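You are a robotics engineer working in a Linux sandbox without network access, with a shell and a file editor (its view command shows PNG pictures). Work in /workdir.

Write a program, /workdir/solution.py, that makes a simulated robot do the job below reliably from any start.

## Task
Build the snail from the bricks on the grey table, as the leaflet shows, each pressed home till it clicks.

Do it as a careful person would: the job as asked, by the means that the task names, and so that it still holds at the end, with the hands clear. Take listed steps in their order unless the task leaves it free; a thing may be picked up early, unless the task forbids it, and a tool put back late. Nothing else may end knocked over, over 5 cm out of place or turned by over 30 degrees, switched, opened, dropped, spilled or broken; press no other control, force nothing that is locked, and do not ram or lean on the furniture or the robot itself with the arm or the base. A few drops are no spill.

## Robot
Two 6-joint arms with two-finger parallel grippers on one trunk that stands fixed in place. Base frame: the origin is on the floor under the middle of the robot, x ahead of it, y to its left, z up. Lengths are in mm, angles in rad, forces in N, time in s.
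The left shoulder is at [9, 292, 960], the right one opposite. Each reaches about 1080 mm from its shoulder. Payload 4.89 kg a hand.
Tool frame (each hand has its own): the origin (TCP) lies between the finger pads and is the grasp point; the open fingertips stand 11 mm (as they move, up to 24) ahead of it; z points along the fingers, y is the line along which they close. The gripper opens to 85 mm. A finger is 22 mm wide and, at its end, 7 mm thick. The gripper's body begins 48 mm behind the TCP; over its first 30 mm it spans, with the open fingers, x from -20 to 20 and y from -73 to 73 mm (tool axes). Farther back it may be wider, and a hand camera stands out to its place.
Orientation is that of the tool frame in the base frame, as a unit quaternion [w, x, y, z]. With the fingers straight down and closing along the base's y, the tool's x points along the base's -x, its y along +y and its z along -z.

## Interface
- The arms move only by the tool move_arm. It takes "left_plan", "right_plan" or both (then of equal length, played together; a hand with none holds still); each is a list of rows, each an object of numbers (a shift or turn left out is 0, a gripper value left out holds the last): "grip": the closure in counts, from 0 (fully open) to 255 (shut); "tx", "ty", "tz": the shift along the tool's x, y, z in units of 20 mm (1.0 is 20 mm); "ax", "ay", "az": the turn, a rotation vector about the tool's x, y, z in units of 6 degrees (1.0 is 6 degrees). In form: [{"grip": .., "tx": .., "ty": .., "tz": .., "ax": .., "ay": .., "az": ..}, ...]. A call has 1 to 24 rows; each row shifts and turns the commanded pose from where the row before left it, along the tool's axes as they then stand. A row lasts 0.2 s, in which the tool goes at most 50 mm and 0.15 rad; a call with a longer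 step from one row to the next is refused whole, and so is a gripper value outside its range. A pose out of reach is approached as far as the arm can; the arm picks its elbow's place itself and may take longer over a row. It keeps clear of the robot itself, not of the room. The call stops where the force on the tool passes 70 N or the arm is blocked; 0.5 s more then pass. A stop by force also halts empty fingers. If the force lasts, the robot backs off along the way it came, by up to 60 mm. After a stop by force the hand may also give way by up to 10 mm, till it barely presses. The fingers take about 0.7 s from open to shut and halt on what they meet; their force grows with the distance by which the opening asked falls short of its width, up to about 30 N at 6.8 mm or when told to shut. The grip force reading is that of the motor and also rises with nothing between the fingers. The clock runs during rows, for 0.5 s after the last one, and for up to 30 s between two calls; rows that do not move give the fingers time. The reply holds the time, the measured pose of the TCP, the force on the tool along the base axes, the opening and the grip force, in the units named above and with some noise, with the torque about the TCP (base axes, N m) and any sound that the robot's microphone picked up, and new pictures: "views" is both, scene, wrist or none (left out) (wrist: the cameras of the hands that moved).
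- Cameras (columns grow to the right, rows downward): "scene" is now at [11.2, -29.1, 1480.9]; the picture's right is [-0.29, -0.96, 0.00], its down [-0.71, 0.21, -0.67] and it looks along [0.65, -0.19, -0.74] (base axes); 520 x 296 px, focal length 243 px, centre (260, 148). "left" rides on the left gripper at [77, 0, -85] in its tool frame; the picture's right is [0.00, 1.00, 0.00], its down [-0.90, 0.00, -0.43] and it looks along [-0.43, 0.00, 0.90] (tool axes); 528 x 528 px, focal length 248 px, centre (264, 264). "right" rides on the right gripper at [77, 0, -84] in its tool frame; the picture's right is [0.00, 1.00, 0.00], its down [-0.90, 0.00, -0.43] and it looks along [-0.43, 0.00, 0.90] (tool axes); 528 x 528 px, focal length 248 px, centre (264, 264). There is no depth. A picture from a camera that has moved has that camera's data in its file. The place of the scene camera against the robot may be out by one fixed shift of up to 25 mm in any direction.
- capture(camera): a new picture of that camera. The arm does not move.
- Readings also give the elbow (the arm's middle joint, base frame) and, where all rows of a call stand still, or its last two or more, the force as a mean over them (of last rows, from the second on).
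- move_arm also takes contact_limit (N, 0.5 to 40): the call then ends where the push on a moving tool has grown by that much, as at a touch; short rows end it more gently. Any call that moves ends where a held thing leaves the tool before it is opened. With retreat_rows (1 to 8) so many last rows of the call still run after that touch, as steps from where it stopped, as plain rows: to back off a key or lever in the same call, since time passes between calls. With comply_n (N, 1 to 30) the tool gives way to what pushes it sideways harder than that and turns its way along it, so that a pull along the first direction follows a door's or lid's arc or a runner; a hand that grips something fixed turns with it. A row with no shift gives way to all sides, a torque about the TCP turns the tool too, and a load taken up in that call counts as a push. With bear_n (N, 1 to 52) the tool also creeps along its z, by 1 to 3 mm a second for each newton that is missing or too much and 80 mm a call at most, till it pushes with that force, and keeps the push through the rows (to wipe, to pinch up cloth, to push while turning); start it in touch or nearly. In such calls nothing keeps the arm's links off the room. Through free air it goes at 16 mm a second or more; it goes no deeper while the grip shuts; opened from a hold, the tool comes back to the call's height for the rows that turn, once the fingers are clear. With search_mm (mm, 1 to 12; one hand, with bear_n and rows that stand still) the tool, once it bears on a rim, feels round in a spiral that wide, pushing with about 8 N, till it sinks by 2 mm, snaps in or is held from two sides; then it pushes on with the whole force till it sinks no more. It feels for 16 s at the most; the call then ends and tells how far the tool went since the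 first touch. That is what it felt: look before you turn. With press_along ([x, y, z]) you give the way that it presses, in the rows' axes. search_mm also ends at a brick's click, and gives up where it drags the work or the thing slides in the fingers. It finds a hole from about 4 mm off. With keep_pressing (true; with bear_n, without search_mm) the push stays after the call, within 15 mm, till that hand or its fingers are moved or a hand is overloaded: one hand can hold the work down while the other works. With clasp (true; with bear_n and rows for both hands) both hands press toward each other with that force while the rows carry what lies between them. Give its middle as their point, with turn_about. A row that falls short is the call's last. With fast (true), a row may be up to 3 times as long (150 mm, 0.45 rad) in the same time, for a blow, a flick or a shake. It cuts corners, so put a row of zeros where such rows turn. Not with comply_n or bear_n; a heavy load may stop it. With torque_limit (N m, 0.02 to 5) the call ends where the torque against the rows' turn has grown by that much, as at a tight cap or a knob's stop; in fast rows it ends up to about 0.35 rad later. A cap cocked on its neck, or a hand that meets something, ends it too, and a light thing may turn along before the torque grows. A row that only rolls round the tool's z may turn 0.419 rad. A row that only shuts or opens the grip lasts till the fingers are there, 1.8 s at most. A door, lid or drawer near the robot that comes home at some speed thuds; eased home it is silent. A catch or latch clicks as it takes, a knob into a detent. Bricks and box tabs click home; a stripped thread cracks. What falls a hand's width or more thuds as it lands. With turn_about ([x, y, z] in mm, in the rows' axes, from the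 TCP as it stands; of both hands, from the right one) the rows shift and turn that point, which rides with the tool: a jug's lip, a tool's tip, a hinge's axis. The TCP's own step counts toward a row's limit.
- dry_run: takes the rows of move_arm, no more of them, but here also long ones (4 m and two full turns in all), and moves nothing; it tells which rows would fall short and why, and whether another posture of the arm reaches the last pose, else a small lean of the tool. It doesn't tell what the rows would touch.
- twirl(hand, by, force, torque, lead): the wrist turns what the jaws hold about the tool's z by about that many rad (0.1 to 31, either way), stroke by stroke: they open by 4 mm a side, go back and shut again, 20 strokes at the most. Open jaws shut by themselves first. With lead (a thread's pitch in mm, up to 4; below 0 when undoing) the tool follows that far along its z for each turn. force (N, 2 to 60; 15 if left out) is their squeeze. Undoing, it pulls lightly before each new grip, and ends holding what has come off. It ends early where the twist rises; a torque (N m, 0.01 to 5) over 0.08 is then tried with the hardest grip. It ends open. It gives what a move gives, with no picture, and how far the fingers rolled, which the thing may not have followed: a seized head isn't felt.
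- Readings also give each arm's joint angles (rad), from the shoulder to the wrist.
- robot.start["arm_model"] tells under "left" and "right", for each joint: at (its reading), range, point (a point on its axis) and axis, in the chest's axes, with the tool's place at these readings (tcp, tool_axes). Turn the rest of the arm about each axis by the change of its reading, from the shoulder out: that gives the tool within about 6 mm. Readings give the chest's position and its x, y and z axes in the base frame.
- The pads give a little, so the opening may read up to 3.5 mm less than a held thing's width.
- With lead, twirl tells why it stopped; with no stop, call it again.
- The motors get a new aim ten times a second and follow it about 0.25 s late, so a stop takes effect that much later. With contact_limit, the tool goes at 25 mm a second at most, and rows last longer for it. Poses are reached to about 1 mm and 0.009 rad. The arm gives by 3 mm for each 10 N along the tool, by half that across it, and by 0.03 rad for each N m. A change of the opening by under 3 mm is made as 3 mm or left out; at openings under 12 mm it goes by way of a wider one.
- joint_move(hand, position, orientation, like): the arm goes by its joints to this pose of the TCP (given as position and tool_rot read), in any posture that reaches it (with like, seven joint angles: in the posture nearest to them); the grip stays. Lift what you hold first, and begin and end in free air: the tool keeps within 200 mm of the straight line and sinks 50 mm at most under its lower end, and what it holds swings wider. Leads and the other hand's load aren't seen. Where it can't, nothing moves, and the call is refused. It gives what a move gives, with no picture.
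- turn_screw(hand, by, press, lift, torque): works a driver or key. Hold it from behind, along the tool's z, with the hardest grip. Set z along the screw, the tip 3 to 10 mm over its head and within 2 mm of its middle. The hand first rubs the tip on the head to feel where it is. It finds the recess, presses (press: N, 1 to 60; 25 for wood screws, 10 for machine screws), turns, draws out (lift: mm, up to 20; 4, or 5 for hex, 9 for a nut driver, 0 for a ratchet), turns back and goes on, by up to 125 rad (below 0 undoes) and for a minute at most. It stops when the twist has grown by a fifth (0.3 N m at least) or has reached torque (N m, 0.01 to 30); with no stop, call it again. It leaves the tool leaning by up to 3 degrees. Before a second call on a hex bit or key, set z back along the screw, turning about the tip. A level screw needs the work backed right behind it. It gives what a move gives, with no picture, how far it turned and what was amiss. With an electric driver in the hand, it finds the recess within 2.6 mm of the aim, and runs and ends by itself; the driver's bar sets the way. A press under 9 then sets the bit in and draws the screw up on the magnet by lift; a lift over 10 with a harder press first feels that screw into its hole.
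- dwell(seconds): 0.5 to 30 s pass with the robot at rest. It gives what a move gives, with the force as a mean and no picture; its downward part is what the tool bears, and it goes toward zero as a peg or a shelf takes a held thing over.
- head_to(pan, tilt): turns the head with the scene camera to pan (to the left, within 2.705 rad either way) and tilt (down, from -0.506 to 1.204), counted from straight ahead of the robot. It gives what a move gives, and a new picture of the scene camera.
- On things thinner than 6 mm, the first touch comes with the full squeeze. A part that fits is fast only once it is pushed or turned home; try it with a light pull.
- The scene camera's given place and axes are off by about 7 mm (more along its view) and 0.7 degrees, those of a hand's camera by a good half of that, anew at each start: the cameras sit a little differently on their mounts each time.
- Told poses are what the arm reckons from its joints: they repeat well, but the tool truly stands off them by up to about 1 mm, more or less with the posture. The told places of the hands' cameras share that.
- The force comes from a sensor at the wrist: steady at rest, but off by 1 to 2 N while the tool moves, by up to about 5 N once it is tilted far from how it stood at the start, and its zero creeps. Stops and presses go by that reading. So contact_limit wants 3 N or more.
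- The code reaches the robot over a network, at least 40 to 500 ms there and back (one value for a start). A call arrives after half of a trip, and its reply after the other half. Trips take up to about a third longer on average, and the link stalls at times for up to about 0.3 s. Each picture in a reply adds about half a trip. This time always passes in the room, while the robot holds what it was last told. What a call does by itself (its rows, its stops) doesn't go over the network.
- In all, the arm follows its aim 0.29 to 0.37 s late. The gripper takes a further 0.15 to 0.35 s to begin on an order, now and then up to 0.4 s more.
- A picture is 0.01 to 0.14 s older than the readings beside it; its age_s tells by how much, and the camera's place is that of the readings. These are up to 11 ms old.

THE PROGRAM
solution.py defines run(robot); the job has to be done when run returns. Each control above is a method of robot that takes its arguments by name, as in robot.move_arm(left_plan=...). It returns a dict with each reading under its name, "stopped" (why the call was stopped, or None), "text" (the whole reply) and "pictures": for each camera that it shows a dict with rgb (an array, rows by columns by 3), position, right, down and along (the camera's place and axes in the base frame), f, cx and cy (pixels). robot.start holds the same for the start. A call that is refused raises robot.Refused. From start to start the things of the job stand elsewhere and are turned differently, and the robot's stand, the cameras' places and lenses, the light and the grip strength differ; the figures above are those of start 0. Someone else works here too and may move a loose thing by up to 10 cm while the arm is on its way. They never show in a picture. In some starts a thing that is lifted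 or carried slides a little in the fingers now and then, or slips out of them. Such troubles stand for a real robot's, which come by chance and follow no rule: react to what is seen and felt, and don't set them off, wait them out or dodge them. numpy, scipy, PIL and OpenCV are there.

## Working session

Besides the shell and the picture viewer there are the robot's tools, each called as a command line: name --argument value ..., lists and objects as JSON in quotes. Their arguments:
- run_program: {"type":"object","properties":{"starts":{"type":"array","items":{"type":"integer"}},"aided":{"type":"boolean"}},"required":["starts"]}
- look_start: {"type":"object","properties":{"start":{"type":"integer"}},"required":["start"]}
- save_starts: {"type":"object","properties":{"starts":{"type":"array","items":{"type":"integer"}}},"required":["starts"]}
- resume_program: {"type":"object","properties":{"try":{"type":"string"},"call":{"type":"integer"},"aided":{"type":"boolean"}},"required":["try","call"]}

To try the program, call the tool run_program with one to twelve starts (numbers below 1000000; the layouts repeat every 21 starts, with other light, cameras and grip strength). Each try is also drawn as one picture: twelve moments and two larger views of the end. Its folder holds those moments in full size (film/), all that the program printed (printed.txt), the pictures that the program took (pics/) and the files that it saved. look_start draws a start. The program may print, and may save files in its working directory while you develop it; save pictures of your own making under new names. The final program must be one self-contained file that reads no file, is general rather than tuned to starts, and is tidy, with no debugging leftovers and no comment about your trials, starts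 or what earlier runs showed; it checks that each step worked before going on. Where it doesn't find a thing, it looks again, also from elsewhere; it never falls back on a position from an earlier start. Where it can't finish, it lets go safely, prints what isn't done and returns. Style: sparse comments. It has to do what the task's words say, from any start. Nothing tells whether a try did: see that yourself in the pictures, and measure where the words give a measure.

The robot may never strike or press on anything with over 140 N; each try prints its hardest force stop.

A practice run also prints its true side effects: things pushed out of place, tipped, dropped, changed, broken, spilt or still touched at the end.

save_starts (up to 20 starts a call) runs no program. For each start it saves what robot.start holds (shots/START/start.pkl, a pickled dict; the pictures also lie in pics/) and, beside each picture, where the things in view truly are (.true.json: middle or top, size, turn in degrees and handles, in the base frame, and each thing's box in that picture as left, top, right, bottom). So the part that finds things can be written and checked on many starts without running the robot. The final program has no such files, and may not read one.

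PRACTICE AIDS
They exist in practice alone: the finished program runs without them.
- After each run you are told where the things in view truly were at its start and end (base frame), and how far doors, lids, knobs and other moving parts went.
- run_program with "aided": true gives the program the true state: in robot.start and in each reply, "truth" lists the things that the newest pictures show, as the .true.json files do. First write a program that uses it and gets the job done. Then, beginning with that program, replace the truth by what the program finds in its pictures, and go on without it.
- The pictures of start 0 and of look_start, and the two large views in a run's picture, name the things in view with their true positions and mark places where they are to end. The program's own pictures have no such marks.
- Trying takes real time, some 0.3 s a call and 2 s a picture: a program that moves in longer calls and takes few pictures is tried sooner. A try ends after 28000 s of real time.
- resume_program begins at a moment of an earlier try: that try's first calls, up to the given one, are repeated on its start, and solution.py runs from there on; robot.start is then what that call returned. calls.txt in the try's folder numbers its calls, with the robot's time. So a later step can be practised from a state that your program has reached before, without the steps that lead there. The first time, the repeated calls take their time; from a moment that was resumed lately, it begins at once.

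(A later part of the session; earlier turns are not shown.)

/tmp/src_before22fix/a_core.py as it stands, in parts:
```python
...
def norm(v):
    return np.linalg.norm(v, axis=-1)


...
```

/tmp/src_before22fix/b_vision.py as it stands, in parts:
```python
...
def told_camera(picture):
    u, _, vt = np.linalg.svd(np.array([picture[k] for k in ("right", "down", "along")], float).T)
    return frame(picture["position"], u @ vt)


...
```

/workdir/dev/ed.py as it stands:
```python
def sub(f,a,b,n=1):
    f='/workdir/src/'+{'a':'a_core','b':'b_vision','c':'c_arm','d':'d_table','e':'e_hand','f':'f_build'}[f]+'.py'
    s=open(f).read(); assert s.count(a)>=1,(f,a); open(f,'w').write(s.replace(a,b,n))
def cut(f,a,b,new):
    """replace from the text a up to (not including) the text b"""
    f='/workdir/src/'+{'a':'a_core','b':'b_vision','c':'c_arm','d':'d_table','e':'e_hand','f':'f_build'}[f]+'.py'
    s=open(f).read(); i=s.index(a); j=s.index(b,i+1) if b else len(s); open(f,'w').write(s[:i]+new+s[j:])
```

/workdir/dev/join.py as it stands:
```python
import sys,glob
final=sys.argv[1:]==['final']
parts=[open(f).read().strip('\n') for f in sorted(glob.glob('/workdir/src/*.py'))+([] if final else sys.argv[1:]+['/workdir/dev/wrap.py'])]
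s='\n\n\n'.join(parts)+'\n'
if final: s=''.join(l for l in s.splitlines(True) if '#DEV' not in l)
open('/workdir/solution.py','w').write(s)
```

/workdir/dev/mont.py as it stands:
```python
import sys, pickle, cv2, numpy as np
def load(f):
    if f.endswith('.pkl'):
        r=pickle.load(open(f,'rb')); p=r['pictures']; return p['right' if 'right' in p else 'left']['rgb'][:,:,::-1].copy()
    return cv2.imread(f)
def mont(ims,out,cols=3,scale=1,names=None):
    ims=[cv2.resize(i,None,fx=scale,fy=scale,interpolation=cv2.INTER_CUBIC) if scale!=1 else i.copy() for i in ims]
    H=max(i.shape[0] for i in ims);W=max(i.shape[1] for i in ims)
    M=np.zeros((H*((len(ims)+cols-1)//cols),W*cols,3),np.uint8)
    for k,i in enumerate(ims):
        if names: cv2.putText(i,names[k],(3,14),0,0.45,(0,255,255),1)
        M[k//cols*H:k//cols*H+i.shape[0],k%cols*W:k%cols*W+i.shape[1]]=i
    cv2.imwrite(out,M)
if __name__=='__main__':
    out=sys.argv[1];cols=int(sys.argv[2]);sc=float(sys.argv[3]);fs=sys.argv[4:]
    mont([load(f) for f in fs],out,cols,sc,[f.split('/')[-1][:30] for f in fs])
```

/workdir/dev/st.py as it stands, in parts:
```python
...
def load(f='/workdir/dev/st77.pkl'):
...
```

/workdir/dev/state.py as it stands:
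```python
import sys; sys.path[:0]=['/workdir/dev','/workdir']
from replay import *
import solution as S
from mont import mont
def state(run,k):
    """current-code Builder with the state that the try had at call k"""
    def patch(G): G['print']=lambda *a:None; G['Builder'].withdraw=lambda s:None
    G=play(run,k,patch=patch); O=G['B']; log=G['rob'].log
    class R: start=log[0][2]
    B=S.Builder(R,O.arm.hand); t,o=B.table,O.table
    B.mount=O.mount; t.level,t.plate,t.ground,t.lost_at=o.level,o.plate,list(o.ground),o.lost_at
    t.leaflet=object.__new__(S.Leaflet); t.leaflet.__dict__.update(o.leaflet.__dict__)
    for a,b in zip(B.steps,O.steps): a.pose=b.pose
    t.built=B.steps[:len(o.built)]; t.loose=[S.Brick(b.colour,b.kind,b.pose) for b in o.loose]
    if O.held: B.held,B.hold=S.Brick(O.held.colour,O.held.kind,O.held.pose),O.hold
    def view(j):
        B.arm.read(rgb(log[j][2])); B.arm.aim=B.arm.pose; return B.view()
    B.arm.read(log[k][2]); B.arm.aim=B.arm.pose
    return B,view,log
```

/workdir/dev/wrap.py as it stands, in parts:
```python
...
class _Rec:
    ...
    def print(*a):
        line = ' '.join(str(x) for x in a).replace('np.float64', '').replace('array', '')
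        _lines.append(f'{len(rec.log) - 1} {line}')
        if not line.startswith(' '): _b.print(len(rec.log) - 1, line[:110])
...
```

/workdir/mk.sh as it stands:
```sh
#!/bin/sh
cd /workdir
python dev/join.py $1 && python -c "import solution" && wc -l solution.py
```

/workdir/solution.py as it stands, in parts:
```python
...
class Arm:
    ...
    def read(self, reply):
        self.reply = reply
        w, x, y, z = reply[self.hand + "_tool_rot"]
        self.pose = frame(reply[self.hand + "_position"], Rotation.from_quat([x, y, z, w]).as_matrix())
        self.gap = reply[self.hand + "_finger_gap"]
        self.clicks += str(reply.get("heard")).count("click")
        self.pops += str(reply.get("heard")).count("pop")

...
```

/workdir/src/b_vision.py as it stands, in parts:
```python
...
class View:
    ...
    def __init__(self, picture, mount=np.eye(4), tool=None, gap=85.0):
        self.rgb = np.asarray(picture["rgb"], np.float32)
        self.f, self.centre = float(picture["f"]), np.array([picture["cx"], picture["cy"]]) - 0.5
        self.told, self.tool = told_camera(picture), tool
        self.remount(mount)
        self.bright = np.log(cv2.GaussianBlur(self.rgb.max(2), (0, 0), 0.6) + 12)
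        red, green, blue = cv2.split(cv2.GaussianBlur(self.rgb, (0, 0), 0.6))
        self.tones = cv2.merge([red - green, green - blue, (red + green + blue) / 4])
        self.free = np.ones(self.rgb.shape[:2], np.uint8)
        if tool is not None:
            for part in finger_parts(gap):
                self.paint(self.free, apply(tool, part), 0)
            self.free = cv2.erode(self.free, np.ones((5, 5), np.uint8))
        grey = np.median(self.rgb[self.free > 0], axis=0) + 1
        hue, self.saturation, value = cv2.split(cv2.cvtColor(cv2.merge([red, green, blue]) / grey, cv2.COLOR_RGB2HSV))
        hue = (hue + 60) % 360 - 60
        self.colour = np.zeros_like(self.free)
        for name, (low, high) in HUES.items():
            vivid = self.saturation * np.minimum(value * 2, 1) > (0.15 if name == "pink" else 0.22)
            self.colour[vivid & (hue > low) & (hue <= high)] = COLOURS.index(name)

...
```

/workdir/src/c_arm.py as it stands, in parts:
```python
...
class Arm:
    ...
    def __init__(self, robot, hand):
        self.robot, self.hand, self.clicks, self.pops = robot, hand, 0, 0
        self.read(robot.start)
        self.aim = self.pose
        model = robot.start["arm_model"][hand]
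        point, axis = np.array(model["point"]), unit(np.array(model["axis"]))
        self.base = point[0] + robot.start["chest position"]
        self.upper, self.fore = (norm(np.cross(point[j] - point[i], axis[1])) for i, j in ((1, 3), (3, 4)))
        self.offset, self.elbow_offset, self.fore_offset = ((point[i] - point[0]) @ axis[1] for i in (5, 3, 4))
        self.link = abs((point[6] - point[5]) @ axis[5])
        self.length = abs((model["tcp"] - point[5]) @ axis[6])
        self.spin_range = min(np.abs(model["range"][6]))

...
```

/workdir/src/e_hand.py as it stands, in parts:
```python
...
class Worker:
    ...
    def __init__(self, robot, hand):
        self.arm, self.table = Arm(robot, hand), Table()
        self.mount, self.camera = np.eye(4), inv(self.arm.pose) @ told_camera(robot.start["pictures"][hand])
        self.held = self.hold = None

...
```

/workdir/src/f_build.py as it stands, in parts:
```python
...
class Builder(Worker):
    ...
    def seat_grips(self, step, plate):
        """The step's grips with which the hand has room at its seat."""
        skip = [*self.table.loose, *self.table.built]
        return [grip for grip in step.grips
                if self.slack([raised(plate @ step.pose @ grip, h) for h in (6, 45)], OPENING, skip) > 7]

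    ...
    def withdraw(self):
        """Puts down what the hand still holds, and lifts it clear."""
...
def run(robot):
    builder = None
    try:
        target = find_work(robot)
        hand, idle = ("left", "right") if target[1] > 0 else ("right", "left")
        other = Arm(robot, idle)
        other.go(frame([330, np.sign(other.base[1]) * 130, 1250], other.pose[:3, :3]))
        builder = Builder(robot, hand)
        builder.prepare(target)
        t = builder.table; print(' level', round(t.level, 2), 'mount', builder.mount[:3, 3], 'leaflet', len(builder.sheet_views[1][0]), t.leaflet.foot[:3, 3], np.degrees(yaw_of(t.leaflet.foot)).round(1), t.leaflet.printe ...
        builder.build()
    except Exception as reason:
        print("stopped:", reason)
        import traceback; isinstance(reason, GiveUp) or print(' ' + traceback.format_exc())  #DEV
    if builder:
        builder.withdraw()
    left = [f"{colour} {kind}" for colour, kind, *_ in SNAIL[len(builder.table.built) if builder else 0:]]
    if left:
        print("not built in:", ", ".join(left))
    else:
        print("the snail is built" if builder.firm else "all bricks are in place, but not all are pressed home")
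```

run_program --starts '[89,90,91,92,93,94,95,96,97,98,99,100]' --aided true

```text
start 89: the program ran to its end; ended at 391 s after 197 calls; force stops 0; side effects: none; picture: runs/024_start89/film.png
truly, at the start (base frame, mm): green base plate middle [818.0, -407.0, 745.0], turned -124.0 degrees; yellow two-by-two sloped brick middle [570.0, -145.0, 752.0], turned 4.0 degrees; yellow two-by-four brick middle [964.0, -465.0, 752.0], turned -155.0 degrees; yellow two-by-three brick middle [660.0, -264.0, 752.0], turned -38.0 degrees; blue two-by-four brick middle [954.0, -604.0, 752.0], turned -21.0 degrees; yellow two-by-two brick middle [775.0, -297.0, 752.0], turned -10.0 degrees; red two-by-two brick middle [842.0, -523.0, 752.0], turned -26.0 degrees; pink two-by-two brick middle [725.0, -345.0, 752.0], turned -19.0 degrees; yellow two-by-three brick middle [526.0, -208.0, 752.0], turned 59.0 degrees; blue two-by-two sloped brick middle [640.0, -125.0, 752.0], turned 117.0 degrees; blue two-by-two sloped brick middle [651.0, -329.0, 752.0], turned -145.0 degrees; white round brick middle [706.0, -199.0, 752.0], turned 160.0 degrees
truly, at the end (base frame, mm): green base plate middle [821.0, -406.0, 745.0], turned -123.0 degrees; yellow two-by-two sloped brick middle [785.0, -459.0, 758.0], turned -123.0 degrees; yellow two-by-four brick middle [812.0, -419.0, 758.0], turned -123.0 degrees; yellow two-by-three brick middle [842.0, -372.0, 758.0], turned 57.0 degrees; blue two-by-four brick middle [812.0, -419.0, 777.0], turned 57.0 degrees; yellow two-by-two brick middle [847.0, -366.0, 777.0], turned -33.0 degrees; red two-by-two brick middle [803.0, -432.0, 796.0], turned -123.0 degrees; pink two-by-two brick middle [820.0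, -406.0, 796.0], turned -33.0 degrees; yellow two-by-three brick middle [851.0, -359.0, 796.0], turned 57.0 degrees; blue two-by-two sloped brick middle [820.0, -406.0, 816.0], turned 57.0 degrees; blue two-by-two sloped brick middle [803.0, -433.0, 816.0], turned -123.0 degrees; white round brick middle [847.0, -366.0, 816.0], turned 146.0 degrees; snail leaflet middle [955.0, -212.0, 887.0], turned -43.0 degrees
59 again: the yellow 2x3 left the fingers
197 the snail is built

start 90: the program ran to its end; ended at 411 s after 190 calls; force stops 1, the hardest at 70 N; side effects: none; picture: runs/024_start90/film.png
truly, at the start (base frame, mm): green base plate middle [768.0, -317.0, 745.0], turned 33.0 degrees; yellow two-by-two sloped brick middle [484.0, -141.0, 752.0], turned 9.0 degrees; yellow two-by-four brick middle [963.0, -419.0, 752.0], turned -43.0 degrees; yellow two-by-three brick middle [878.0, -356.0, 752.0], turned 16.0 degrees; blue two-by-four brick middle [872.0, -496.0, 752.0], turned 112.0 degrees; yellow two-by-two brick middle [562.0, -182.0, 752.0], turned -76.0 degrees; red two-by-two brick middle [832.0, -407.0, 752.0], turned 24.0 degrees; pink two-by-two brick middle [576.0, -13.0, 752.0], turned -46.0 degrees; yellow two-by-three brick middle [756.0, 1.0, 752.0], turned 34.0 degrees; blue two-by-two sloped brick middle [688.0, -175.0, 752.0], turned 17.0 degrees; blue two-by-two sloped brick middle [584.0, -112.0, 752.0], turned -17.0 degrees; white round brick middle [618.0, -209.0, 752.0], turned -41.0 degrees
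truly, at the end (base frame, mm): green base plate middle [770.0, -320.0, 745.0], turned 31.0 degrees; yellow two-by-two sloped brick middle [715.0, -353.0, 758.0], turned -149.0 degrees; yellow two-by-four brick middle [757.0, -329.0, 758.0], turned 31.0 degrees; yellow two-by-three brick middle [804.0, -300.0, 758.0], turned 31.0 degrees; blue two-by-four brick middle [757.0, -329.0, 777.0], turned -149.0 degrees; yellow two-by-two brick middle [811.0, -295.0, 777.0], turned -59.0 degrees; red two-by-two brick middle [743.0, -337.0, 797.0], turned 31.0 degrees; pink two-by-two brick middle [770.0, -320.0, 796.0], turned -59.0 degrees; yellow two-by-three brick middle [818.0, -291.0, 797.0], turned 31.0 degrees; blue two-by-two sloped brick middle [743.0, -337.0, 816.0], turned -149.0 degrees; blue two-by-two sloped brick middle [770.0, -320.0, 816.0], turned 31.0 degrees; white round brick middle [811.0, -295.0, 816.0], turned -59.0 degrees; snail leaflet middle [967.0, -246.0, 887.0], turned -43.0 degrees
128 relocate yellow 2x3 1.0 pitch 0.56 0.56 left 1.0 31
190 the snail is built

start 91: the program ran to its end; ended at 418 s after 204 calls; force stops 0; side effects: none; picture: runs/024_start91/film.png
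truly, at the start (base frame, mm): green base plate middle [801.0, -322.0, 745.0], turned 83.0 degrees; yellow two-by-two sloped brick middle [556.0, -122.0, 752.0], turned 49.0 degrees; yellow two-by-four brick middle [880.0, -449.0, 752.0], turned 165.0 degrees; yellow two-by-three brick middle [732.0, -118.0, 752.0], turned 132.0 degrees; blue two-by-four brick middle [1008.0, -454.0, 752.0], turned 119.0 degrees; yellow two-by-two brick middle [725.0, -439.0, 752.0], turned 131.0 degrees; red two-by-two brick middle [953.0, -580.0, 752.0], turned 76.0 degrees; pink two-by-two brick middle [598.0, -220.0, 752.0], turned 72.0 degrees; yellow two-by-three brick middle [669.0, -184.0, 752.0], turned -157.0 degrees; blue two-by-two sloped brick middle [528.0, -66.0, 752.0], turned 11.0 degrees; blue two-by-two sloped brick middle [412.0, -87.0, 752.0], turned -29.0 degrees; white round brick middle [645.0, -112.0, 752.0], turned 151.0 degrees; snail leaflet middle [931.0, -176.0, 887.0], turned -45.0 degrees
truly, at the end (base frame, mm): green base plate middle [802.0, -321.0, 745.0], turned 82.0 degrees; yellow two-by-two sloped brick middle [793.0, -384.0, 758.0], turned -98.0 degrees; yellow two-by-four brick middle [800.0, -337.0, 758.0], turned 82.0 degrees; yellow two-by-three brick middle [810.0, -265.0, 796.0], turned 82.0 degrees; blue two-by-four brick middle [800.0, -337.0, 777.0], turned 82.0 degrees; yellow two-by-two brick middle [809.0, -273.0, 777.0], turned 172.0 degrees; pink two-by-two brick middle [802.0, -321.0, 797.0], turned 82.0 degrees; yellow two-by-three brick middle [808.0, -281.0, 758.0], turned -98.0 degrees; blue two-by-two sloped brick middle [798.0, -353.0, 816.0], turned -98.0 degrees; blue two-by-two sloped brick middle [802.0,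 -321.0, 816.0], turned 82.0 degrees; white round brick middle [809.0, -273.0, 816.0], turned 172.0 degrees; snail leaflet middle [931.0, -176.0, 887.0], turned -45.0 degrees
76 relocate blue 2x4 1.0 pitch -0.28 -0.28 left 1.0 31
141 relocate yellow 2x3 1.0 pitch -0.0 0.0 left 1.0 47
204 the snail is built

start 92: the program ran to its end; ended at 449 s after 214 calls; force stops 0; side effects: none; picture: runs/024_start92/film.png
truly, at the start (base frame, mm): green base plate middle [871.0, -378.0, 745.0], turned -49.0 degrees; yellow two-by-two sloped brick middle [637.0, -213.0, 752.0], turned 75.0 degrees; yellow two-by-four brick middle [1048.0, -579.0, 752.0], turned -105.0 degrees; yellow two-by-three brick middle [738.0, -299.0, 752.0], turned 154.0 degrees; blue two-by-four brick middle [886.0, -555.0, 752.0], turned 127.0 degrees; yellow two-by-two brick middle [825.0, -475.0, 752.0], turned -173.0 degrees; red two-by-two brick middle [954.0, -533.0, 752.0], turned -13.0 degrees; pink two-by-two brick middle [790.0, -195.0, 752.0], turned 14.0 degrees; yellow two-by-three brick middle [542.0, -111.0, 752.0], turned 105.0 degrees; blue two-by-two sloped brick middle [652.0, -127.0, 752.0], turned 9.0 degrees; blue two-by-two sloped brick middle [577.0, 35.0, 752.0], turned -154.0 degrees; white round brick middle [704.0, -242.0, 752.0], turned -119.0 degrees
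truly, at the end (base frame, mm): green base plate middle [870.0, -378.0, 745.0], turned -49.0 degrees; yellow two-by-two sloped brick middle [828.0, -330.0, 758.0], turned 131.0 degrees; yellow two-by-three brick middle [896.0, -408.0, 758.0], turned 131.0 degrees; yellow two-by-two brick middle [901.0, -414.0, 777.0], turned -139.0 degrees; red two-by-two brick middle [849.0, -354.0, 796.0], turned 41.0 degrees; pink two-by-two brick middle [870.0, -378.0, 796.0], turned -49.0 degrees; yellow two-by-three brick middle [907.0, -420.0, 796.0], turned 131.0 degrees; blue two-by-two sloped brick middle [849.0, -354.0, 816.0], turned 131.0 degrees; blue two-by-two sloped brick middle [870.0, -378.0, 816.0], turned -49.0 degrees; white round brick middle [902.0, -414.0, 816.0], turned 131.0 degrees; snail leaflet middle [975.0, -227.0, 887.0], turned -45.0 degrees
23 relocate yellow 2x4 1.0 pitch 0.42 0.42 left 1.0 63
39 again: the yellow 2x4 left the fingers
214 the snail is built

start 93: the program ran to its end; ended at 379 s after 190 calls; force stops 0; side effects: none; picture: runs/024_start93/film.png
truly, at the start (base frame, mm): green base plate middle [752.0, -320.0, 745.0], turned 41.0 degrees; yellow two-by-two sloped brick middle [554.0, -237.0, 752.0], turned 50.0 degrees; yellow two-by-four brick middle [956.0, -492.0, 752.0], turned 121.0 degrees; yellow two-by-three brick middle [618.0, -164.0, 752.0], turned -25.0 degrees; blue two-by-four brick middle [1086.0, -547.0, 752.0], turned 48.0 degrees; yellow two-by-two brick middle [532.0, -26.0, 752.0], turned -36.0 degrees; red two-by-two brick middle [871.0, -376.0, 752.0], turned 109.0 degrees; pink two-by-two brick middle [497.0, -70.0, 752.0], turned -103.0 degrees; yellow two-by-three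 brick middle [525.0, -144.0, 752.0], turned -56.0 degrees; blue two-by-two sloped brick middle [392.0, -38.0, 752.0], turned -149.0 degrees; blue two-by-two sloped brick middle [741.0, -185.0, 752.0], turned 108.0 degrees; white round brick middle [674.0, -203.0, 752.0], turned -121.0 degrees
truly, at the end (base frame, mm): green base plate middle [750.0, -324.0, 745.0], turned 41.0 degrees; yellow two-by-two sloped brick middle [702.0, -366.0, 758.0], turned -139.0 degrees; yellow two-by-four brick middle [738.0, -334.0, 758.0], turned 41.0 degrees; yellow two-by-three brick middle [780.0, -297.0, 758.0], turned 41.0 degrees; blue two-by-four brick middle [738.0, -334.0, 777.0], turned 41.0 degrees; yellow two-by-two brick middle [786.0, -292.0, 777.0], turned -49.0 degrees; red two-by-two brick middle [726.0, -345.0, 796.0], turned -49.0 degrees; pink two-by-two brick middle [750.0, -324.0, 797.0], turned -139.0 degrees; yellow two-by-three brick middle [792.0, -287.0, 796.0], turned 41.0 degrees; blue two-by-two sloped brick middle [750.0, -324.0, 816.0], turned 41.0 degrees; blue two-by-two sloped brick middle [726.0, -345.0, 816.0], turned -139.0 degrees; white round brick middle [786.0, -292.0, 816.0], turned -49.0 degrees; snail leaflet middle [956.0, -215.0, 887.0], turned -47.0 degrees
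66 relocate blue 2x4 1.0 pitch -0.7 -0.7 left 1.0 63
190 the snail is built

start 94: the program ran to its end; ended at 429 s after 210 calls; force stops 1, the hardest at 70 N; side effects: none; picture: runs/024_start94/film.png
truly, at the start (base frame, mm): green base plate middle [737.0, -306.0, 745.0], turned 133.0 degrees; yellow two-by-two sloped brick middle [863.0, -268.0, 752.0], turned -105.0 degrees; yellow two-by-four brick middle [1059.0, -601.0, 752.0], turned 122.0 degrees; yellow two-by-three brick middle [665.0, -183.0, 752.0], turned 47.0 degrees; blue two-by-four brick middle [848.0, -403.0, 752.0], turned -156.0 degrees; yellow two-by-two brick middle [539.0, 19.0, 752.0], turned -13.0 degrees; red two-by-two brick middle [962.0, -646.0, 752.0], turned -172.0 degrees; pink two-by-two brick middle [707.0, -37.0, 752.0], turned 177.0 degrees; yellow two-by-three brick middle [569.0, -200.0, 752.0], turned -106.0 degrees; blue two-by-two sloped brick middle [498.0, -171.0, 752.0], turned 115.0 degrees; blue two-by-two sloped brick middle [715.0, -131.0, 752.0], turned -112.0 degrees; white round brick middle [404.0, -41.0, 752.0], turned 150.0 degrees
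truly, at the end (base frame, mm): green base plate middle [741.0, -306.0, 745.0], turned 132.0 degrees; yellow two-by-two sloped brick middle [698.0, -258.0, 758.0], turned 132.0 degrees; yellow two-by-three brick middle [767.0, -335.0, 758.0], turned -48.0 degrees; blue two-by-four brick middle [730.0, -294.0, 777.0], turned 132.0 degrees; yellow two-by-two brick middle [773.0, -341.0, 777.0], turned -48.0 degrees; red two-by-two brick middle [719.0, -282.0, 797.0], turned -138.0 degrees; pink two-by-two brick middle [741.0, -306.0, 797.0], turned -138.0 degrees; yellow two-by-three brick middle [778.0, -347.0, 797.0], turned 132.0 degrees; blue two-by-two sloped brick middle [741.0, -306.0, 816.0], turned -48.0 degrees; blue two-by-two sloped brick middle [719.0, -282.0, 816.0], turned 132.0 degrees; white round brick middle [773.0, -341.0, 816.0], turned 42.0 degrees; snail leaflet middle [939.0, -192.0, 887.0], turned -45.0 degrees
20 relocate yellow 2x4 1.0 pitch -0.56 -0.56 left 1.0 31
109 relocate red 2x2 1.0 pitch -0.14 -0.14 left 1.0 31
132 relocate pink 2x2 1.0 pitch -0.14 -0.14 left 1.0 31
210 the snail is built

start 95: the program ran to its end; ended at 399 s after 189 calls; force stops 0; side effects: none; picture: runs/024_start95/film.png
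truly, at the start (base frame, mm): green base plate middle [820.0, -290.0, 745.0], turned -39.0 degrees; yellow two-by-two sloped brick middle [568.0, -214.0, 752.0], turned 142.0 degrees; yellow two-by-four brick middle [894.0, -488.0, 752.0], turned 53.0 degrees; yellow two-by-three brick middle [461.0, -55.0, 752.0], turned 144.0 degrees; blue two-by-four brick middle [977.0, -420.0, 752.0], turned 76.0 degrees; yellow two-by-two brick middle [721.0, -376.0, 752.0], turned -63.0 degrees; red two-by-two brick middle [838.0, -449.0, 752.0], turned -176.0 degrees; pink two-by-two brick middle [620.0, -319.0, 752.0], turned -128.0 degrees; yellow two-by-three brick middle [488.0, -153.0, 752.0], turned -177.0 degrees; blue two-by-two sloped brick middle [375.0, -82.0, 752.0], turned 131.0 degrees; blue two-by-two sloped brick middle [639.0, 33.0, 752.0], turned -122.0 degrees; white round brick middle [667.0, -260.0, 752.0], turned 28.0 degrees; snail leaflet middle [923.0, -186.0, 887.0], turned -42.0 degrees
truly, at the end (base frame, mm): green base plate middle [820.0, -291.0, 745.0], turned -38.0 degrees; yellow two-by-two sloped brick middle [769.0, -251.0, 758.0], turned 142.0 degrees; yellow two-by-four brick middle [807.0, -281.0, 758.0], turned 142.0 degrees; yellow two-by-three brick middle [863.0, -326.0, 797.0], turned -39.0 degrees; blue two-by-four brick middle [807.0, -281.0, 777.0], turned 142.0 degrees; yellow two-by-two brick middle [857.0, -321.0, 777.0], turned -38.0 degrees; red two-by-two brick middle [794.0, -271.0, 796.0], turned -128.0 degrees; pink two-by-two brick middle [819.0, -291.0, 796.0], turned -128.0 degrees; yellow two-by-three brick middle [851.0, -316.0, 758.0], turned 142.0 degrees; blue two-by-two sloped brick middle [819.0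, -291.0, 816.0], turned -38.0 degrees; blue two-by-two sloped brick middle [794.0, -271.0, 816.0], turned 142.0 degrees; white round brick middle [857.0, -321.0, 816.0], turned -39.0 degrees; snail leaflet middle [923.0, -186.0, 887.0], turned -42.0 degrees
52 again: the yellow 2x3 is not where it was
71 relocate blue 2x4 1.0 pitch -0.14 -0.14 left 1.0 31
189 the snail is built

start 96: the program ran to its end; ended at 447 s after 214 calls; force stops 0; side effects: none; picture: runs/024_start96/film.png
truly, at the start (base frame, mm): green base plate middle [950.0, -475.0, 745.0], turned 58.0 degrees; yellow two-by-two sloped brick middle [656.0, -188.0, 752.0], turned -95.0 degrees; yellow two-by-four brick middle [828.0, -444.0, 752.0], turned 52.0 degrees; yellow two-by-three brick middle [721.0, -360.0, 752.0], turned -148.0 degrees; blue two-by-four brick middle [1096.0, -562.0, 752.0], turned -3.0 degrees; yellow two-by-two brick middle [825.0, -353.0, 752.0], turned 21.0 degrees; red two-by-two brick middle [988.0, -670.0, 752.0], turned 31.0 degrees; pink two-by-two brick middle [693.0, -274.0, 752.0], turned 71.0 degrees; yellow two-by-three brick middle [624.0, -328.0, 752.0], turned -65.0 degrees; blue two-by-two sloped brick middle [498.0, -72.0, 752.0], turned -177.0 degrees; blue two-by-two sloped brick middle [779.0, -193.0, 752.0], turned -2.0 degrees; white round brick middle [541.0, 36.0, 752.0], turned 17.0 degrees; snail leaflet middle [920.0, -170.0, 887.0], turned -47.0 degrees
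truly, at the end (base frame, mm): green base plate middle [925.0, -475.0, 745.0], turned 57.0 degrees; yellow two-by-two sloped brick middle [891.0, -529.0, 758.0], turned -123.0 degrees; yellow two-by-four brick middle [917.0, -489.0, 758.0], turned 57.0 degrees; yellow two-by-three brick middle [947.0, -441.0, 758.0], turned -123.0 degrees; blue two-by-four brick middle [917.0, -488.0, 777.0], turned 57.0 degrees; yellow two-by-two brick middle [951.0, -435.0, 777.0], turned 57.0 degrees; pink two-by-two brick middle [925.0, -475.0, 797.0], turned 57.0 degrees; yellow two-by-three brick middle [955.0, -428.0, 796.0], turned -122.0 degrees; blue two-by-two sloped brick middle [925.0, -475.0, 816.0], turned 57.0 degrees; blue two-by-two sloped brick middle [908.0, -502.0, 816.0], turned -123.0 degrees; white round brick middle [951.0, -434.0, 816.0], turned 148.0 degrees; snail leaflet middle [920.0, -170.0, 887.0], turned -47.0 degrees
31 move plate
89 relocate blue 2x4 1.0 pitch -0.56 -0.56 left 1.0 31
130 relocate red 2x2 1.0 pitch -0.28 -0.28 left 1.0 31
214 the snail is built

start 97: the program ran to its end; ended at 442 s after 197 calls; force stops 0; side effects: none; picture: runs/024_start97/film.png
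truly, at the start (base frame, mm): green base plate middle [753.0, -388.0, 745.0], turned 131.0 degrees; yellow two-by-four brick middle [937.0, -385.0, 752.0], turned 28.0 degrees; yellow two-by-three brick middle [682.0, -199.0, 752.0], turned -53.0 degrees; blue two-by-four brick middle [1067.0, -549.0, 752.0], turned 154.0 degrees; yellow two-by-two brick middle [597.0, -219.0, 752.0], turned -149.0 degrees; red two-by-two brick middle [942.0, -463.0, 752.0], turned 57.0 degrees; pink two-by-two brick middle [594.0, -129.0, 752.0], turned -122.0 degrees; yellow two-by-three brick middle [592.0, -300.0, 752.0], turned -63.0 degrees; blue two-by-two sloped brick middle [748.0, -148.0, 752.0], turned 73.0 degrees; blue two-by-two sloped brick middle [848.0, -287.0, 752.0], turned 28.0 degrees; white round brick middle [525.0, -76.0, 752.0], turned 140.0 degrees; snail leaflet middle [939.0, -192.0, 887.0], turned -45.0 degrees
truly, at the end (base frame, mm): green base plate middle [754.0, -390.0, 745.0], turned 131.0 degrees; yellow two-by-two sloped brick middle [712.0, -342.0, 758.0], turned 131.0 degrees; yellow two-by-three brick middle [791.0, -432.0, 796.0], turned 131.0 degrees; yellow two-by-two brick middle [786.0, -426.0, 777.0], turned 41.0 degrees; pink two-by-two brick middle [754.0, -390.0, 796.0], turned -139.0 degrees; yellow two-by-three brick middle [781.0, -420.0, 758.0], turned 131.0 degrees; blue two-by-two sloped brick middle [754.0, -390.0, 816.0], turned -49.0 degrees; blue two-by-two sloped brick middle [733.0, -366.0, 816.0], turned 131.0 degrees; white round brick middle [786.0, -426.0, 816.0], turned 131.0 degrees; snail leaflet middle [939.0, -192.0, 887.0], turned -45.0 degrees
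65 relocate blue 2x4 1.0 pitch -0.42 -0.42 left 1.0 31
197 the snail is built

start 98: the program ran to its end; ended at 381 s after 185 calls; force stops 0; side effects: none; picture: runs/024_start98/film.png
truly, at the start (base frame, mm): green base plate middle [954.0, -494.0, 745.0], turned 30.0 degrees; yellow two-by-two sloped brick middle [718.0, -248.0, 752.0], turned -89.0 degrees; yellow two-by-four brick middle [824.0, -402.0, 752.0], turned -126.0 degrees; yellow two-by-three brick middle [729.0, -149.0, 752.0], turned 147.0 degrees; blue two-by-four brick middle [1069.0, -682.0, 752.0], turned -47.0 degrees; yellow two-by-two brick middle [655.0, -343.0, 752.0], turned 164.0 degrees; red two-by-two brick middle [734.0, -332.0, 752.0], turned 27.0 degrees; pink two-by-two brick middle [514.0, -161.0, 752.0], turned 160.0 degrees; yellow two-by-three brick middle [870.0, -292.0, 752.0], turned 127.0 degrees; blue two-by-two sloped brick middle [635.0, -118.0, 752.0], turned 162.0 degrees; blue two-by-two sloped brick middle [529.0, -80.0, 752.0], turned 42.0 degrees; white round brick middle [447.0, -87.0, 752.0], turned 100.0 degrees
truly, at the end (base frame, mm): green base plate middle [877.0, -502.0, 745.0], turned 31.0 degrees; yellow two-by-two sloped brick middle [823.0, -535.0, 758.0], turned -149.0 degrees; yellow two-by-four brick middle [863.0, -510.0, 758.0], turned -149.0 degrees; yellow two-by-three brick middle [925.0, -473.0, 796.0], turned -148.0 degrees; blue two-by-four brick middle [863.0, -510.0, 777.0], turned -149.0 degrees; yellow two-by-two brick middle [918.0, -477.0, 777.0], turned 121.0 degrees; red two-by-two brick middle [850.0, -519.0, 796.0], turned -58.0 degrees; pink two-by-two brick middle [877.0, -502.0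, 796.0], turned 122.0 degrees; yellow two-by-three brick middle [911.0, -481.0, 758.0], turned -148.0 degrees; blue two-by-two sloped brick middle [850.0, -519.0, 816.0], turned -149.0 degrees; blue two-by-two sloped brick middle [877.0, -502.0, 816.0], turned 32.0 degrees; white round brick middle [918.0, -477.0, 816.0], turned 32.0 degrees; snail leaflet middle [939.0, -192.0, 887.0], turned -45.0 degrees
64 relocate blue 2x4 1.0 pitch -0.7 -0.7 left 1.0 31
185 the snail is built

start 99: the program ran to its end; ended at 393 s after 198 calls; force stops 0; side effects: none; picture: runs/024_start99/film.png
truly, at the start (base frame, mm): green base plate middle [806.0, 225.0, 745.0], turned -87.0 degrees; yellow two-by-two sloped brick middle [770.0, 380.0, 752.0], turned -122.0 degrees; yellow two-by-four brick middle [632.0, 196.0, 752.0], turned -162.0 degrees; yellow two-by-three brick middle [859.0, 422.0, 752.0], turned -83.0 degrees; blue two-by-four brick middle [532.0, 67.0, 752.0], turned -73.0 degrees; yellow two-by-two brick middle [1126.0, 420.0, 752.0], turned 144.0 degrees; red two-by-two brick middle [574.0, 125.0, 752.0], turned 61.0 degrees; pink two-by-two brick middle [934.0, 358.0, 752.0], turned -178.0 degrees; yellow two-by-three brick middle [1011.0, 488.0, 752.0], turned 135.0 degrees; blue two-by-two sloped brick middle [887.0, 497.0, 752.0], turned 13.0 degrees; blue two-by-two sloped brick middle [947.0, 458.0, 752.0], turned 7.0 degrees; white round brick middle [696.0, 306.0, 752.0], turned 48.0 degrees; snail leaflet middle [939.0, 121.0, 887.0], turned -135.0 degrees
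truly, at the end (base frame, mm): green base plate middle [807.0, 224.0, 745.0], turned -86.0 degrees; yellow two-by-two sloped brick middle [802.0, 288.0, 758.0], turned 94.0 degrees; yellow two-by-four brick middle [806.0, 240.0, 758.0], turned -86.0 degrees; yellow two-by-three brick middle [810.0, 184.0, 758.0], turned 94.0 degrees; blue two-by-four brick middle [806.0, 240.0, 777.0], turned -86.0 degrees; yellow two-by-two brick middle [810.0, 176.0, 777.0], turned 94.0 degrees; yellow two-by-three brick middle [811.0, 168.0, 796.0], turned 94.0 degrees; blue two-by-two sloped brick middle [807.0, 224.0, 816.0], turned -86.0 degrees; blue two-by-two sloped brick middle [804.0, 256.0, 816.0], turned 94.0 degrees; white round brick middle [810.0, 176.0, 816.0], turned 4.0 degrees; snail leaflet middle [939.0, 121.0, 887.0], turned -135.0 degrees
86 relocate yellow 2x2 1.0 pitch -0.84 -0.84 left 1.0 31
134 relocate yellow 2x3 1.0 pitch -0.28 -0.28 left 1.0 31
198 the snail is built

start 100: the program ran to its end; ended at 425 s after 212 calls; force stops 0; side effects: none; picture: runs/024_start100/film.png
truly, at the start (base frame, mm): green base plate middle [731.0, -292.0, 745.0], turned 132.0 degrees; yellow two-by-two sloped brick middle [646.0, 74.0, 752.0], turned -24.0 degrees; yellow two-by-four brick middle [938.0, -532.0, 752.0], turned -43.0 degrees; yellow two-by-three brick middle [571.0, -251.0, 752.0], turned -171.0 degrees; blue two-by-four brick middle [923.0, -395.0, 752.0], turned -100.0 degrees; yellow two-by-two brick middle [622.0, -164.0, 752.0], turned 74.0 degrees; red two-by-two brick middle [1052.0, -425.0, 752.0], turned 20.0 degrees; pink two-by-two brick middle [578.0, -60.0, 752.0], turned -88.0 degrees; yellow two-by-three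 brick middle [659.0, -100.0, 752.0], turned 19.0 degrees; blue two-by-two sloped brick middle [499.0, -32.0, 752.0], turned -108.0 degrees; blue two-by-two sloped brick middle [518.0, -129.0, 752.0], turned -145.0 degrees; white round brick middle [707.0, -436.0, 752.0], turned -167.0 degrees; snail leaflet middle [920.0, -181.0, 887.0], turned -45.0 degrees
truly, at the end (base frame, mm): green base plate middle [732.0, -293.0, 745.0], turned 132.0 degrees; yellow two-by-two sloped brick middle [689.0, -245.0, 758.0], turned 132.0 degrees; yellow two-by-three brick middle [759.0, -323.0, 758.0], turned 132.0 degrees; blue two-by-four brick middle [721.0, -281.0, 777.0], turned -48.0 degrees; yellow two-by-two brick middle [764.0, -329.0, 777.0], turned 42.0 degrees; red two-by-two brick middle [711.0, -269.0, 796.0], turned 42.0 degrees; pink two-by-two brick middle [732.0, -293.0, 797.0], turned -138.0 degrees; yellow two-by-three brick middle [770.0, -335.0, 796.0], turned -48.0 degrees; blue two-by-two sloped brick middle [732.0, -293.0, 816.0], turned -48.0 degrees; blue two-by-two sloped brick middle [711.0, -269.0, 816.0], turned 132.0 degrees; white round brick middle [764.0, -329.0, 816.0], turned -138.0 degrees; snail leaflet middle [920.0, -181.0, 887.0], turned -45.0 degrees
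36 relocate yellow slope 1.0 pitch -0.14 -0.14 left 1.0 31
78 again: the blue 2x4 is not where it was
104 again: the yellow 2x2 left the fingers
120 relocate red 2x2 1.0 pitch -0.42 -0.42 left 1.0 31
212 the snail is built
```

```bash
cd /workdir && grep -c LOOP /tmp/p1.txt /tmp/p2.txt; python - <<'E'
import sys,glob,pickle; sys.path[:0]=['/workdir/dev']
import numpy as np
for d in sorted(glob.glob('runs/024*')):
    log=pickle.load(open(d+'/log.pkl','rb')); last={}
    h='left' if 'left_plan' in log[2][1] else 'right'
    for i,(n,k,r) in enumerate(log):
        for t in r.get('truth') or []:
            if 'plate' in t['name']:
                p=np.array(t['middle'])
                if 'p' in last and np.linalg.norm(p-last['p'])>8: print(d,last['i'],i,last['p'],p,[np.round(log[j][2][h+'_position']).tolist() for j in range(last['i'],i+1)][:8])
                last={'p':p,'i':i}
E
python - <<'E'
import sys; sys.path[:0]=['/workdir/dev']
from state import *
B,view,log=state('21:71',40); t=B.table
print([len(B.seat_grips(s,t.plate)) for s in B.steps],len(t.built))
E
```

```text
/tmp/p1.txt:0
/tmp/p2.txt:3
[2, 2, 2, 2, 0, 2, 2, 0, 2, 2, 0] 0Traceback (most recent call last):
  File "<stdin>", line 9, in <module>
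KeyError: 'middle'
```

```bash
cd /workdir && python - <<'E'
import sys,glob,pickle; sys.path[:0]=['/workdir/dev']
import numpy as np
for d in sorted(glob.glob('runs/024*')):
    log=pickle.load(open(d+'/log.pkl','rb')); last={}
    h='left' if 'left_plan' in log[2][1] else 'right'
    for i,(n,k,r) in enumerate(log):
        for t in r.get('truth') or []:
            if 'plate' in t['name']:
                key=[x for x in t if 'middle' in x or 'top' in x][0]
                p=np.array(t[key])
                if 'p' in last and np.linalg.norm(p-last['p'])>8: print(d,last['i'],i,last['p'],p,[np.round(log[j][2][h+'_position']).tolist() for j in range(last['i'],i+1)][:8])
                last={'p':p,'i':i}
E
```

```text
(no output)
```

```bash
cd /workdir && python - <<'E'
import sys,glob,pickle; sys.path[:0]=['/workdir/dev']
import numpy as np
log=pickle.load(open('runs/024_start98/log.pkl','rb'))
print([t for t in log[5][2]['truth'] if 'plate' in t['name']])
for i,(n,k,r) in enumerate(log[:30]):
    p=[t for t in r.get('truth') or [] if 'plate' in t['name']]
    print(i,np.round(r['right_position']),[v for x,v in p[0].items() if x!='name'][:1] if p else '')
E
head -5 runs/024_start98/full.txt
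```

```text
[{'name': 'green base plate', 'centre': [954.0, -494.0, 745.0], 'size': [160.0, 96.0, 11.0], 'yaw': 30.0, 'tilt': 0, 'foot_top_z': [740.0, 751.0]}]
0 [ 503. -516. 1028.] [[954.0, -494.0, 745.0]]
1 [ 503. -516. 1027.] [[954.0, -494.0, 745.0]]
2 [ 519. -570. 1067.] [[954.0, -494.0, 745.0]]
3 [ 519. -470. 1068.] [[954.0, -494.0, 745.0]]
4 [ 965. -455.  869.] [[954.0, -494.0, 745.0]]
5 [ 954. -499.  812.] [[954.0, -494.0, 745.0]]
6 [ 953. -499.  775.] [[877.0, -501.0, 745.0]]
7 [ 954. -499.  774.] [[877.0, -501.0, 745.0]]
8 [ 953. -499.  813.] [[877.0, -501.0, 745.0]]
9 [ 965. -546.  830.] [[877.0, -501.0, 745.0]]
10 [1002. -484.  864.] [[877.0, -501.0, 745.0]]
11 [ 960. -448.  836.] [[877.0, -501.0, 745.0]]
12 [ 953. -550.  836.] [[877.0, -501.0, 745.0]]
13 [ 933. -522.  873.] [[877.0, -501.0, 745.0]]
14 [ 999. -630.  864.] [[877.0, -501.0, 745.0]]
15 [1066. -733.  829.] [[877.0, -501.0, 745.0]]
16 [ 792. -397.  871.] [[877.0, -501.0, 745.0]]
17 [ 672. -278.  873.] [[877.0, -501.0, 745.0]]
18 [ 552. -158.  872.] [[877.0, -501.0, 745.0]]
19 [ 825. -403.  808.] [[877.0, -501.0, 745.0]]
20 [ 824. -402.  790.] [[877.0, -501.0, 745.0]]
21 [ 824. -402.  770.] [[877.0, -501.0, 745.0]]
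22 [ 824. -402.  770.] [[877.0, -501.0, 745.0]]
23 [ 824. -402.  808.] [[877.0, -501.0, 745.0]]
24 [ 864. -510.  812.] [[877.0, -501.0, 745.0]]
25 [ 863. -509.  805.] [[877.0, -501.0, 745.0]]
26 [ 863. -509.  786.] [[877.0, -501.0, 745.0]]
27 [ 863. -510.  783.] [[877.0, -501.0, 745.0]]
28 [ 862. -510.  780.] [[877.0, -501.0, 745.0]]
29 [ 862. -510.  780.] [[877.0, -502.0, 745.0]]
18  level 739.65 mount [1.05 2.22 3.16] leaflet 130 [ 912.15 -256.85  739.65] -44.9 190.0 15.8 [] 51.0
18  take yellow 2x4 51.0
24    hold [ 0.77 -0.69  0.29] [ 0.02 -0.56  1.18]
26    hold [0.45 0.15 0.22] [-0.13 -0.55 -0.1 ]
27    hover (([-0.25, -0.45,  6.57]), (0.58))
```

```bash
cd /workdir && ./mk.sh final && python - <<'E'
import ast,re,collections
s=open('solution.py').read(); L=s.split('\n')
print('long',[(i+1,len(l)) for i,l in enumerate(L) if len(l)>120]); print('DEV',s.count('#DEV'),'trail',[i+1 for i,l in enumerate(L) if l!=l.rstrip()])
t=ast.parse(s)
words=collections.Counter(re.findall(r'\w+',s))
for n in ast.walk(t):
    if isinstance(n,(ast.FunctionDef,ast.ClassDef)) and words[n.name]<2: print('unused def',n.name)
    if isinstance(n,ast.FunctionDef):
        st={x.id for x in ast.walk(n) if isinstance(x,ast.Name) and isinstance(x.ctx,ast.Store)}|{a.arg for a in n.args.args}
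        ld={x.id for x in ast.walk(n) if isinstance(x,ast.Name) and isinstance(x.ctx,ast.Load)}
        u=st-ld-{'_','self'}
        if u: print('unused local',n.name,u)
sa={x.attr for x in ast.walk(t) if isinstance(x,ast.Attribute) and isinstance(x.ctx,ast.Store)}; la={x.attr for x in ast.walk(t) if isinstance(x,ast.Attribute) and isinstance(x.ctx,ast.Load)}
print('unused attr',sa-la)
for n in t.body:
    if isinstance(n,(ast.Import,ast.ImportFrom)):
        for a in n.names:
            if words[a.asname or a.name]<2: print('unused import',a.name)
    if isinstance(n,ast.Assign):
        for x in ast.walk(n.targets[0]):
            if isinstance(x,ast.Name) and words[x.id]<2: print('unused const',x.id)
print([l.strip() for l in L if 'print(' in l]); print([l.strip() for l in L if '#' in l])
E
grep -n "open(\|pickle\|truth" solution.py; sed -n '/def any_grasps/,/def grasp(/p' solution.py
```

```text
1691 solution.py
long []
DEV 0 trail []
unused def run
unused def __str__
unused attr {'tool', 'elbow_offset'}
['def footprint(self, view):', 'plane, cells = self.footprint(view), np.arange(-360, 361, 3.0)', 'plane = self.footprint(view) @ frame(UP * (HIGH + STUD))', 'print("again:", mishap)', 'print("again:", mishap)', 'print("stopped:", reason)', 'print("not built in:", ", ".join(left))', 'print("the snail is built" if builder.firm else "all bricks are in place, but not all are pressed home")']
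["# The leaflet's bricks in order: colour, kind, middle along the plate, layer, turn, where along the brick to press.", '# ---------------------------------------------------------------- geometry', '# ---------------------------------------------------------------- pictures', '# ---------------------------------------------------------------- the arm', '# ---------------------------------------------------------------- what is where', '# ---------------------------------------------------------------- moving and looking', '# ---------------------------------------------------------------- building']
    def any_grasps(self, brick, choosy=False):
        """Clear grasps from any side, those first that let the brick be put down most nearly upright.

        Each is a tool pose, the brick's pose in the hand, the width, the opening, and the pitch to put it down."""
        shape, options = brick.shape, []
        middle = apply(brick.pose, shape.middle - (2.6 * (brick.kind == "slope"), 0, 0))
        middle[2] = max(middle[2], self.table.level + shape.middle[2])
        for side in [UP, -UP, *map(heading, np.arange(0, 6.2, np.pi / (12 if brick.kind == "round" else 2)))]:
            across, wedge = brick.pose[:3, :3] @ side, brick.kind == "slope" and abs(side[1]) < 0.5
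            if abs(across[2]) > (0.14 if brick.kind == "round" else 0.6):
                continue
            width, ahead = (shape.size + UP * STUD)[abs(side).argmax()], unit(np.cross(across, UP))
            level = frame(middle, np.c_[-ahead, across, np.cross(across, ahead)])
            skews = [UP * a for a in (0, -0.2, 0.2, -0.4, 0.4)] + [ahead * a for a in (-0.21, 0.21)]
            for pitch, depth, aside in itertools.product(np.arange(-7, 8) * 0.14, (DEPTH + 4 * wedge, 1.5, -1.5),
                                                         (0, -6, 6)):
                square = level @ frame([aside, 0, 0], turn((0, -pitch, 0))) @ frame(UP * (depth - fingertip(width)))
                hold = inv(square) @ brick.pose
                effort = pitch ** 2 + 0.2 * abs(pitch) + 0.2 * max(pitch, 0) + width / 100 + 2 * wedge - depth / 15
                options += [(effort + cost + 2 * norm(skew) + 3 * norm(skew[:2]) + abs(aside) / 3, skew, square, hold,
                             width, down) for cost, down in landing_pitches(hold, pitch) for skew in skews]
        options.sort(key=lambda option: option[0])
        if choosy:
            options = [option for option in options[:60] if option[0] < 9]
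        for _, skew, square, hold, width, down in options:
            T = frame(middle, turn(skew)) @ frame(-middle) @ square
            opening = min(width / np.cos(norm(skew)) + 22 * norm(skew) + 14, 85)
            if all(self.room_to_grasp(brick, T, gap) > 2 + choosy for gap in (width, opening)):
                yield T, hold, width, opening, down

    def take(self, brick, T, hold, width=32, opening=OPENING):
        arm, table, planned = self.arm, self.table, brick.pose
        self.travel(backed(T, 38), gap=opening, look=True)
        if self.see() is not brick.seen and brick in table.loose:
            if self.look_at(brick.middle, 190) and self.see() is not brick.seen and brick in table.loose:
                table.loose.remove(brick)
            if brick in table.loose:
                self.travel(backed(T, 38), gap=opening)
        T = brick.pose @ inv(planned) @ T
        self.failed_grasps.append(T)
        if brick not in table.loose:
            raise Mishap(f"the {brick.colour} {brick.kind} is not where it was")
        if self.slack([T], opening, [brick]) < 1:
            raise Mishap("no room for the fingers")
        self.shift(backed(T, 20))
        if self.shift(T, 4, contact_limit=5):
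            self.shift(backed(T, 40))
            raise Mishap("the fingers met something")
        self.grasp(brick, hold, width)
        self.failed_grasps.clear()
        table.loose.remove(brick)
        self.shift(raised(arm.aim, 38), 20)

    def grasp(self, brick, hold, width):
```

```bash
cd /workdir && python - <<'E'
import sys; sys.path[:0]=['/workdir/dev']
from ed import *
sub('b','self.told, self.tool = told_camera(picture), tool','self.told = told_camera(picture)')
sub('c','self.offset, self.elbow_offset, self.fore_offset = ((point[i] - point[0]) @ axis[1] for i in (5, 3, 4))','self.offset, self.fore_offset = ((point[i] - point[0]) @ axis[1] for i in (5, 4))')
sub('e','self.held = self.hold = None','self.held = self.hold = self.sheet_views = None')
sub('f','''    if builder:
        builder.withdraw()
''','''    if builder:
        with contextlib.suppress(robot.Refused):
            builder.withdraw()
''')
E
./mk.sh
```

```text
1736 solution.py
```

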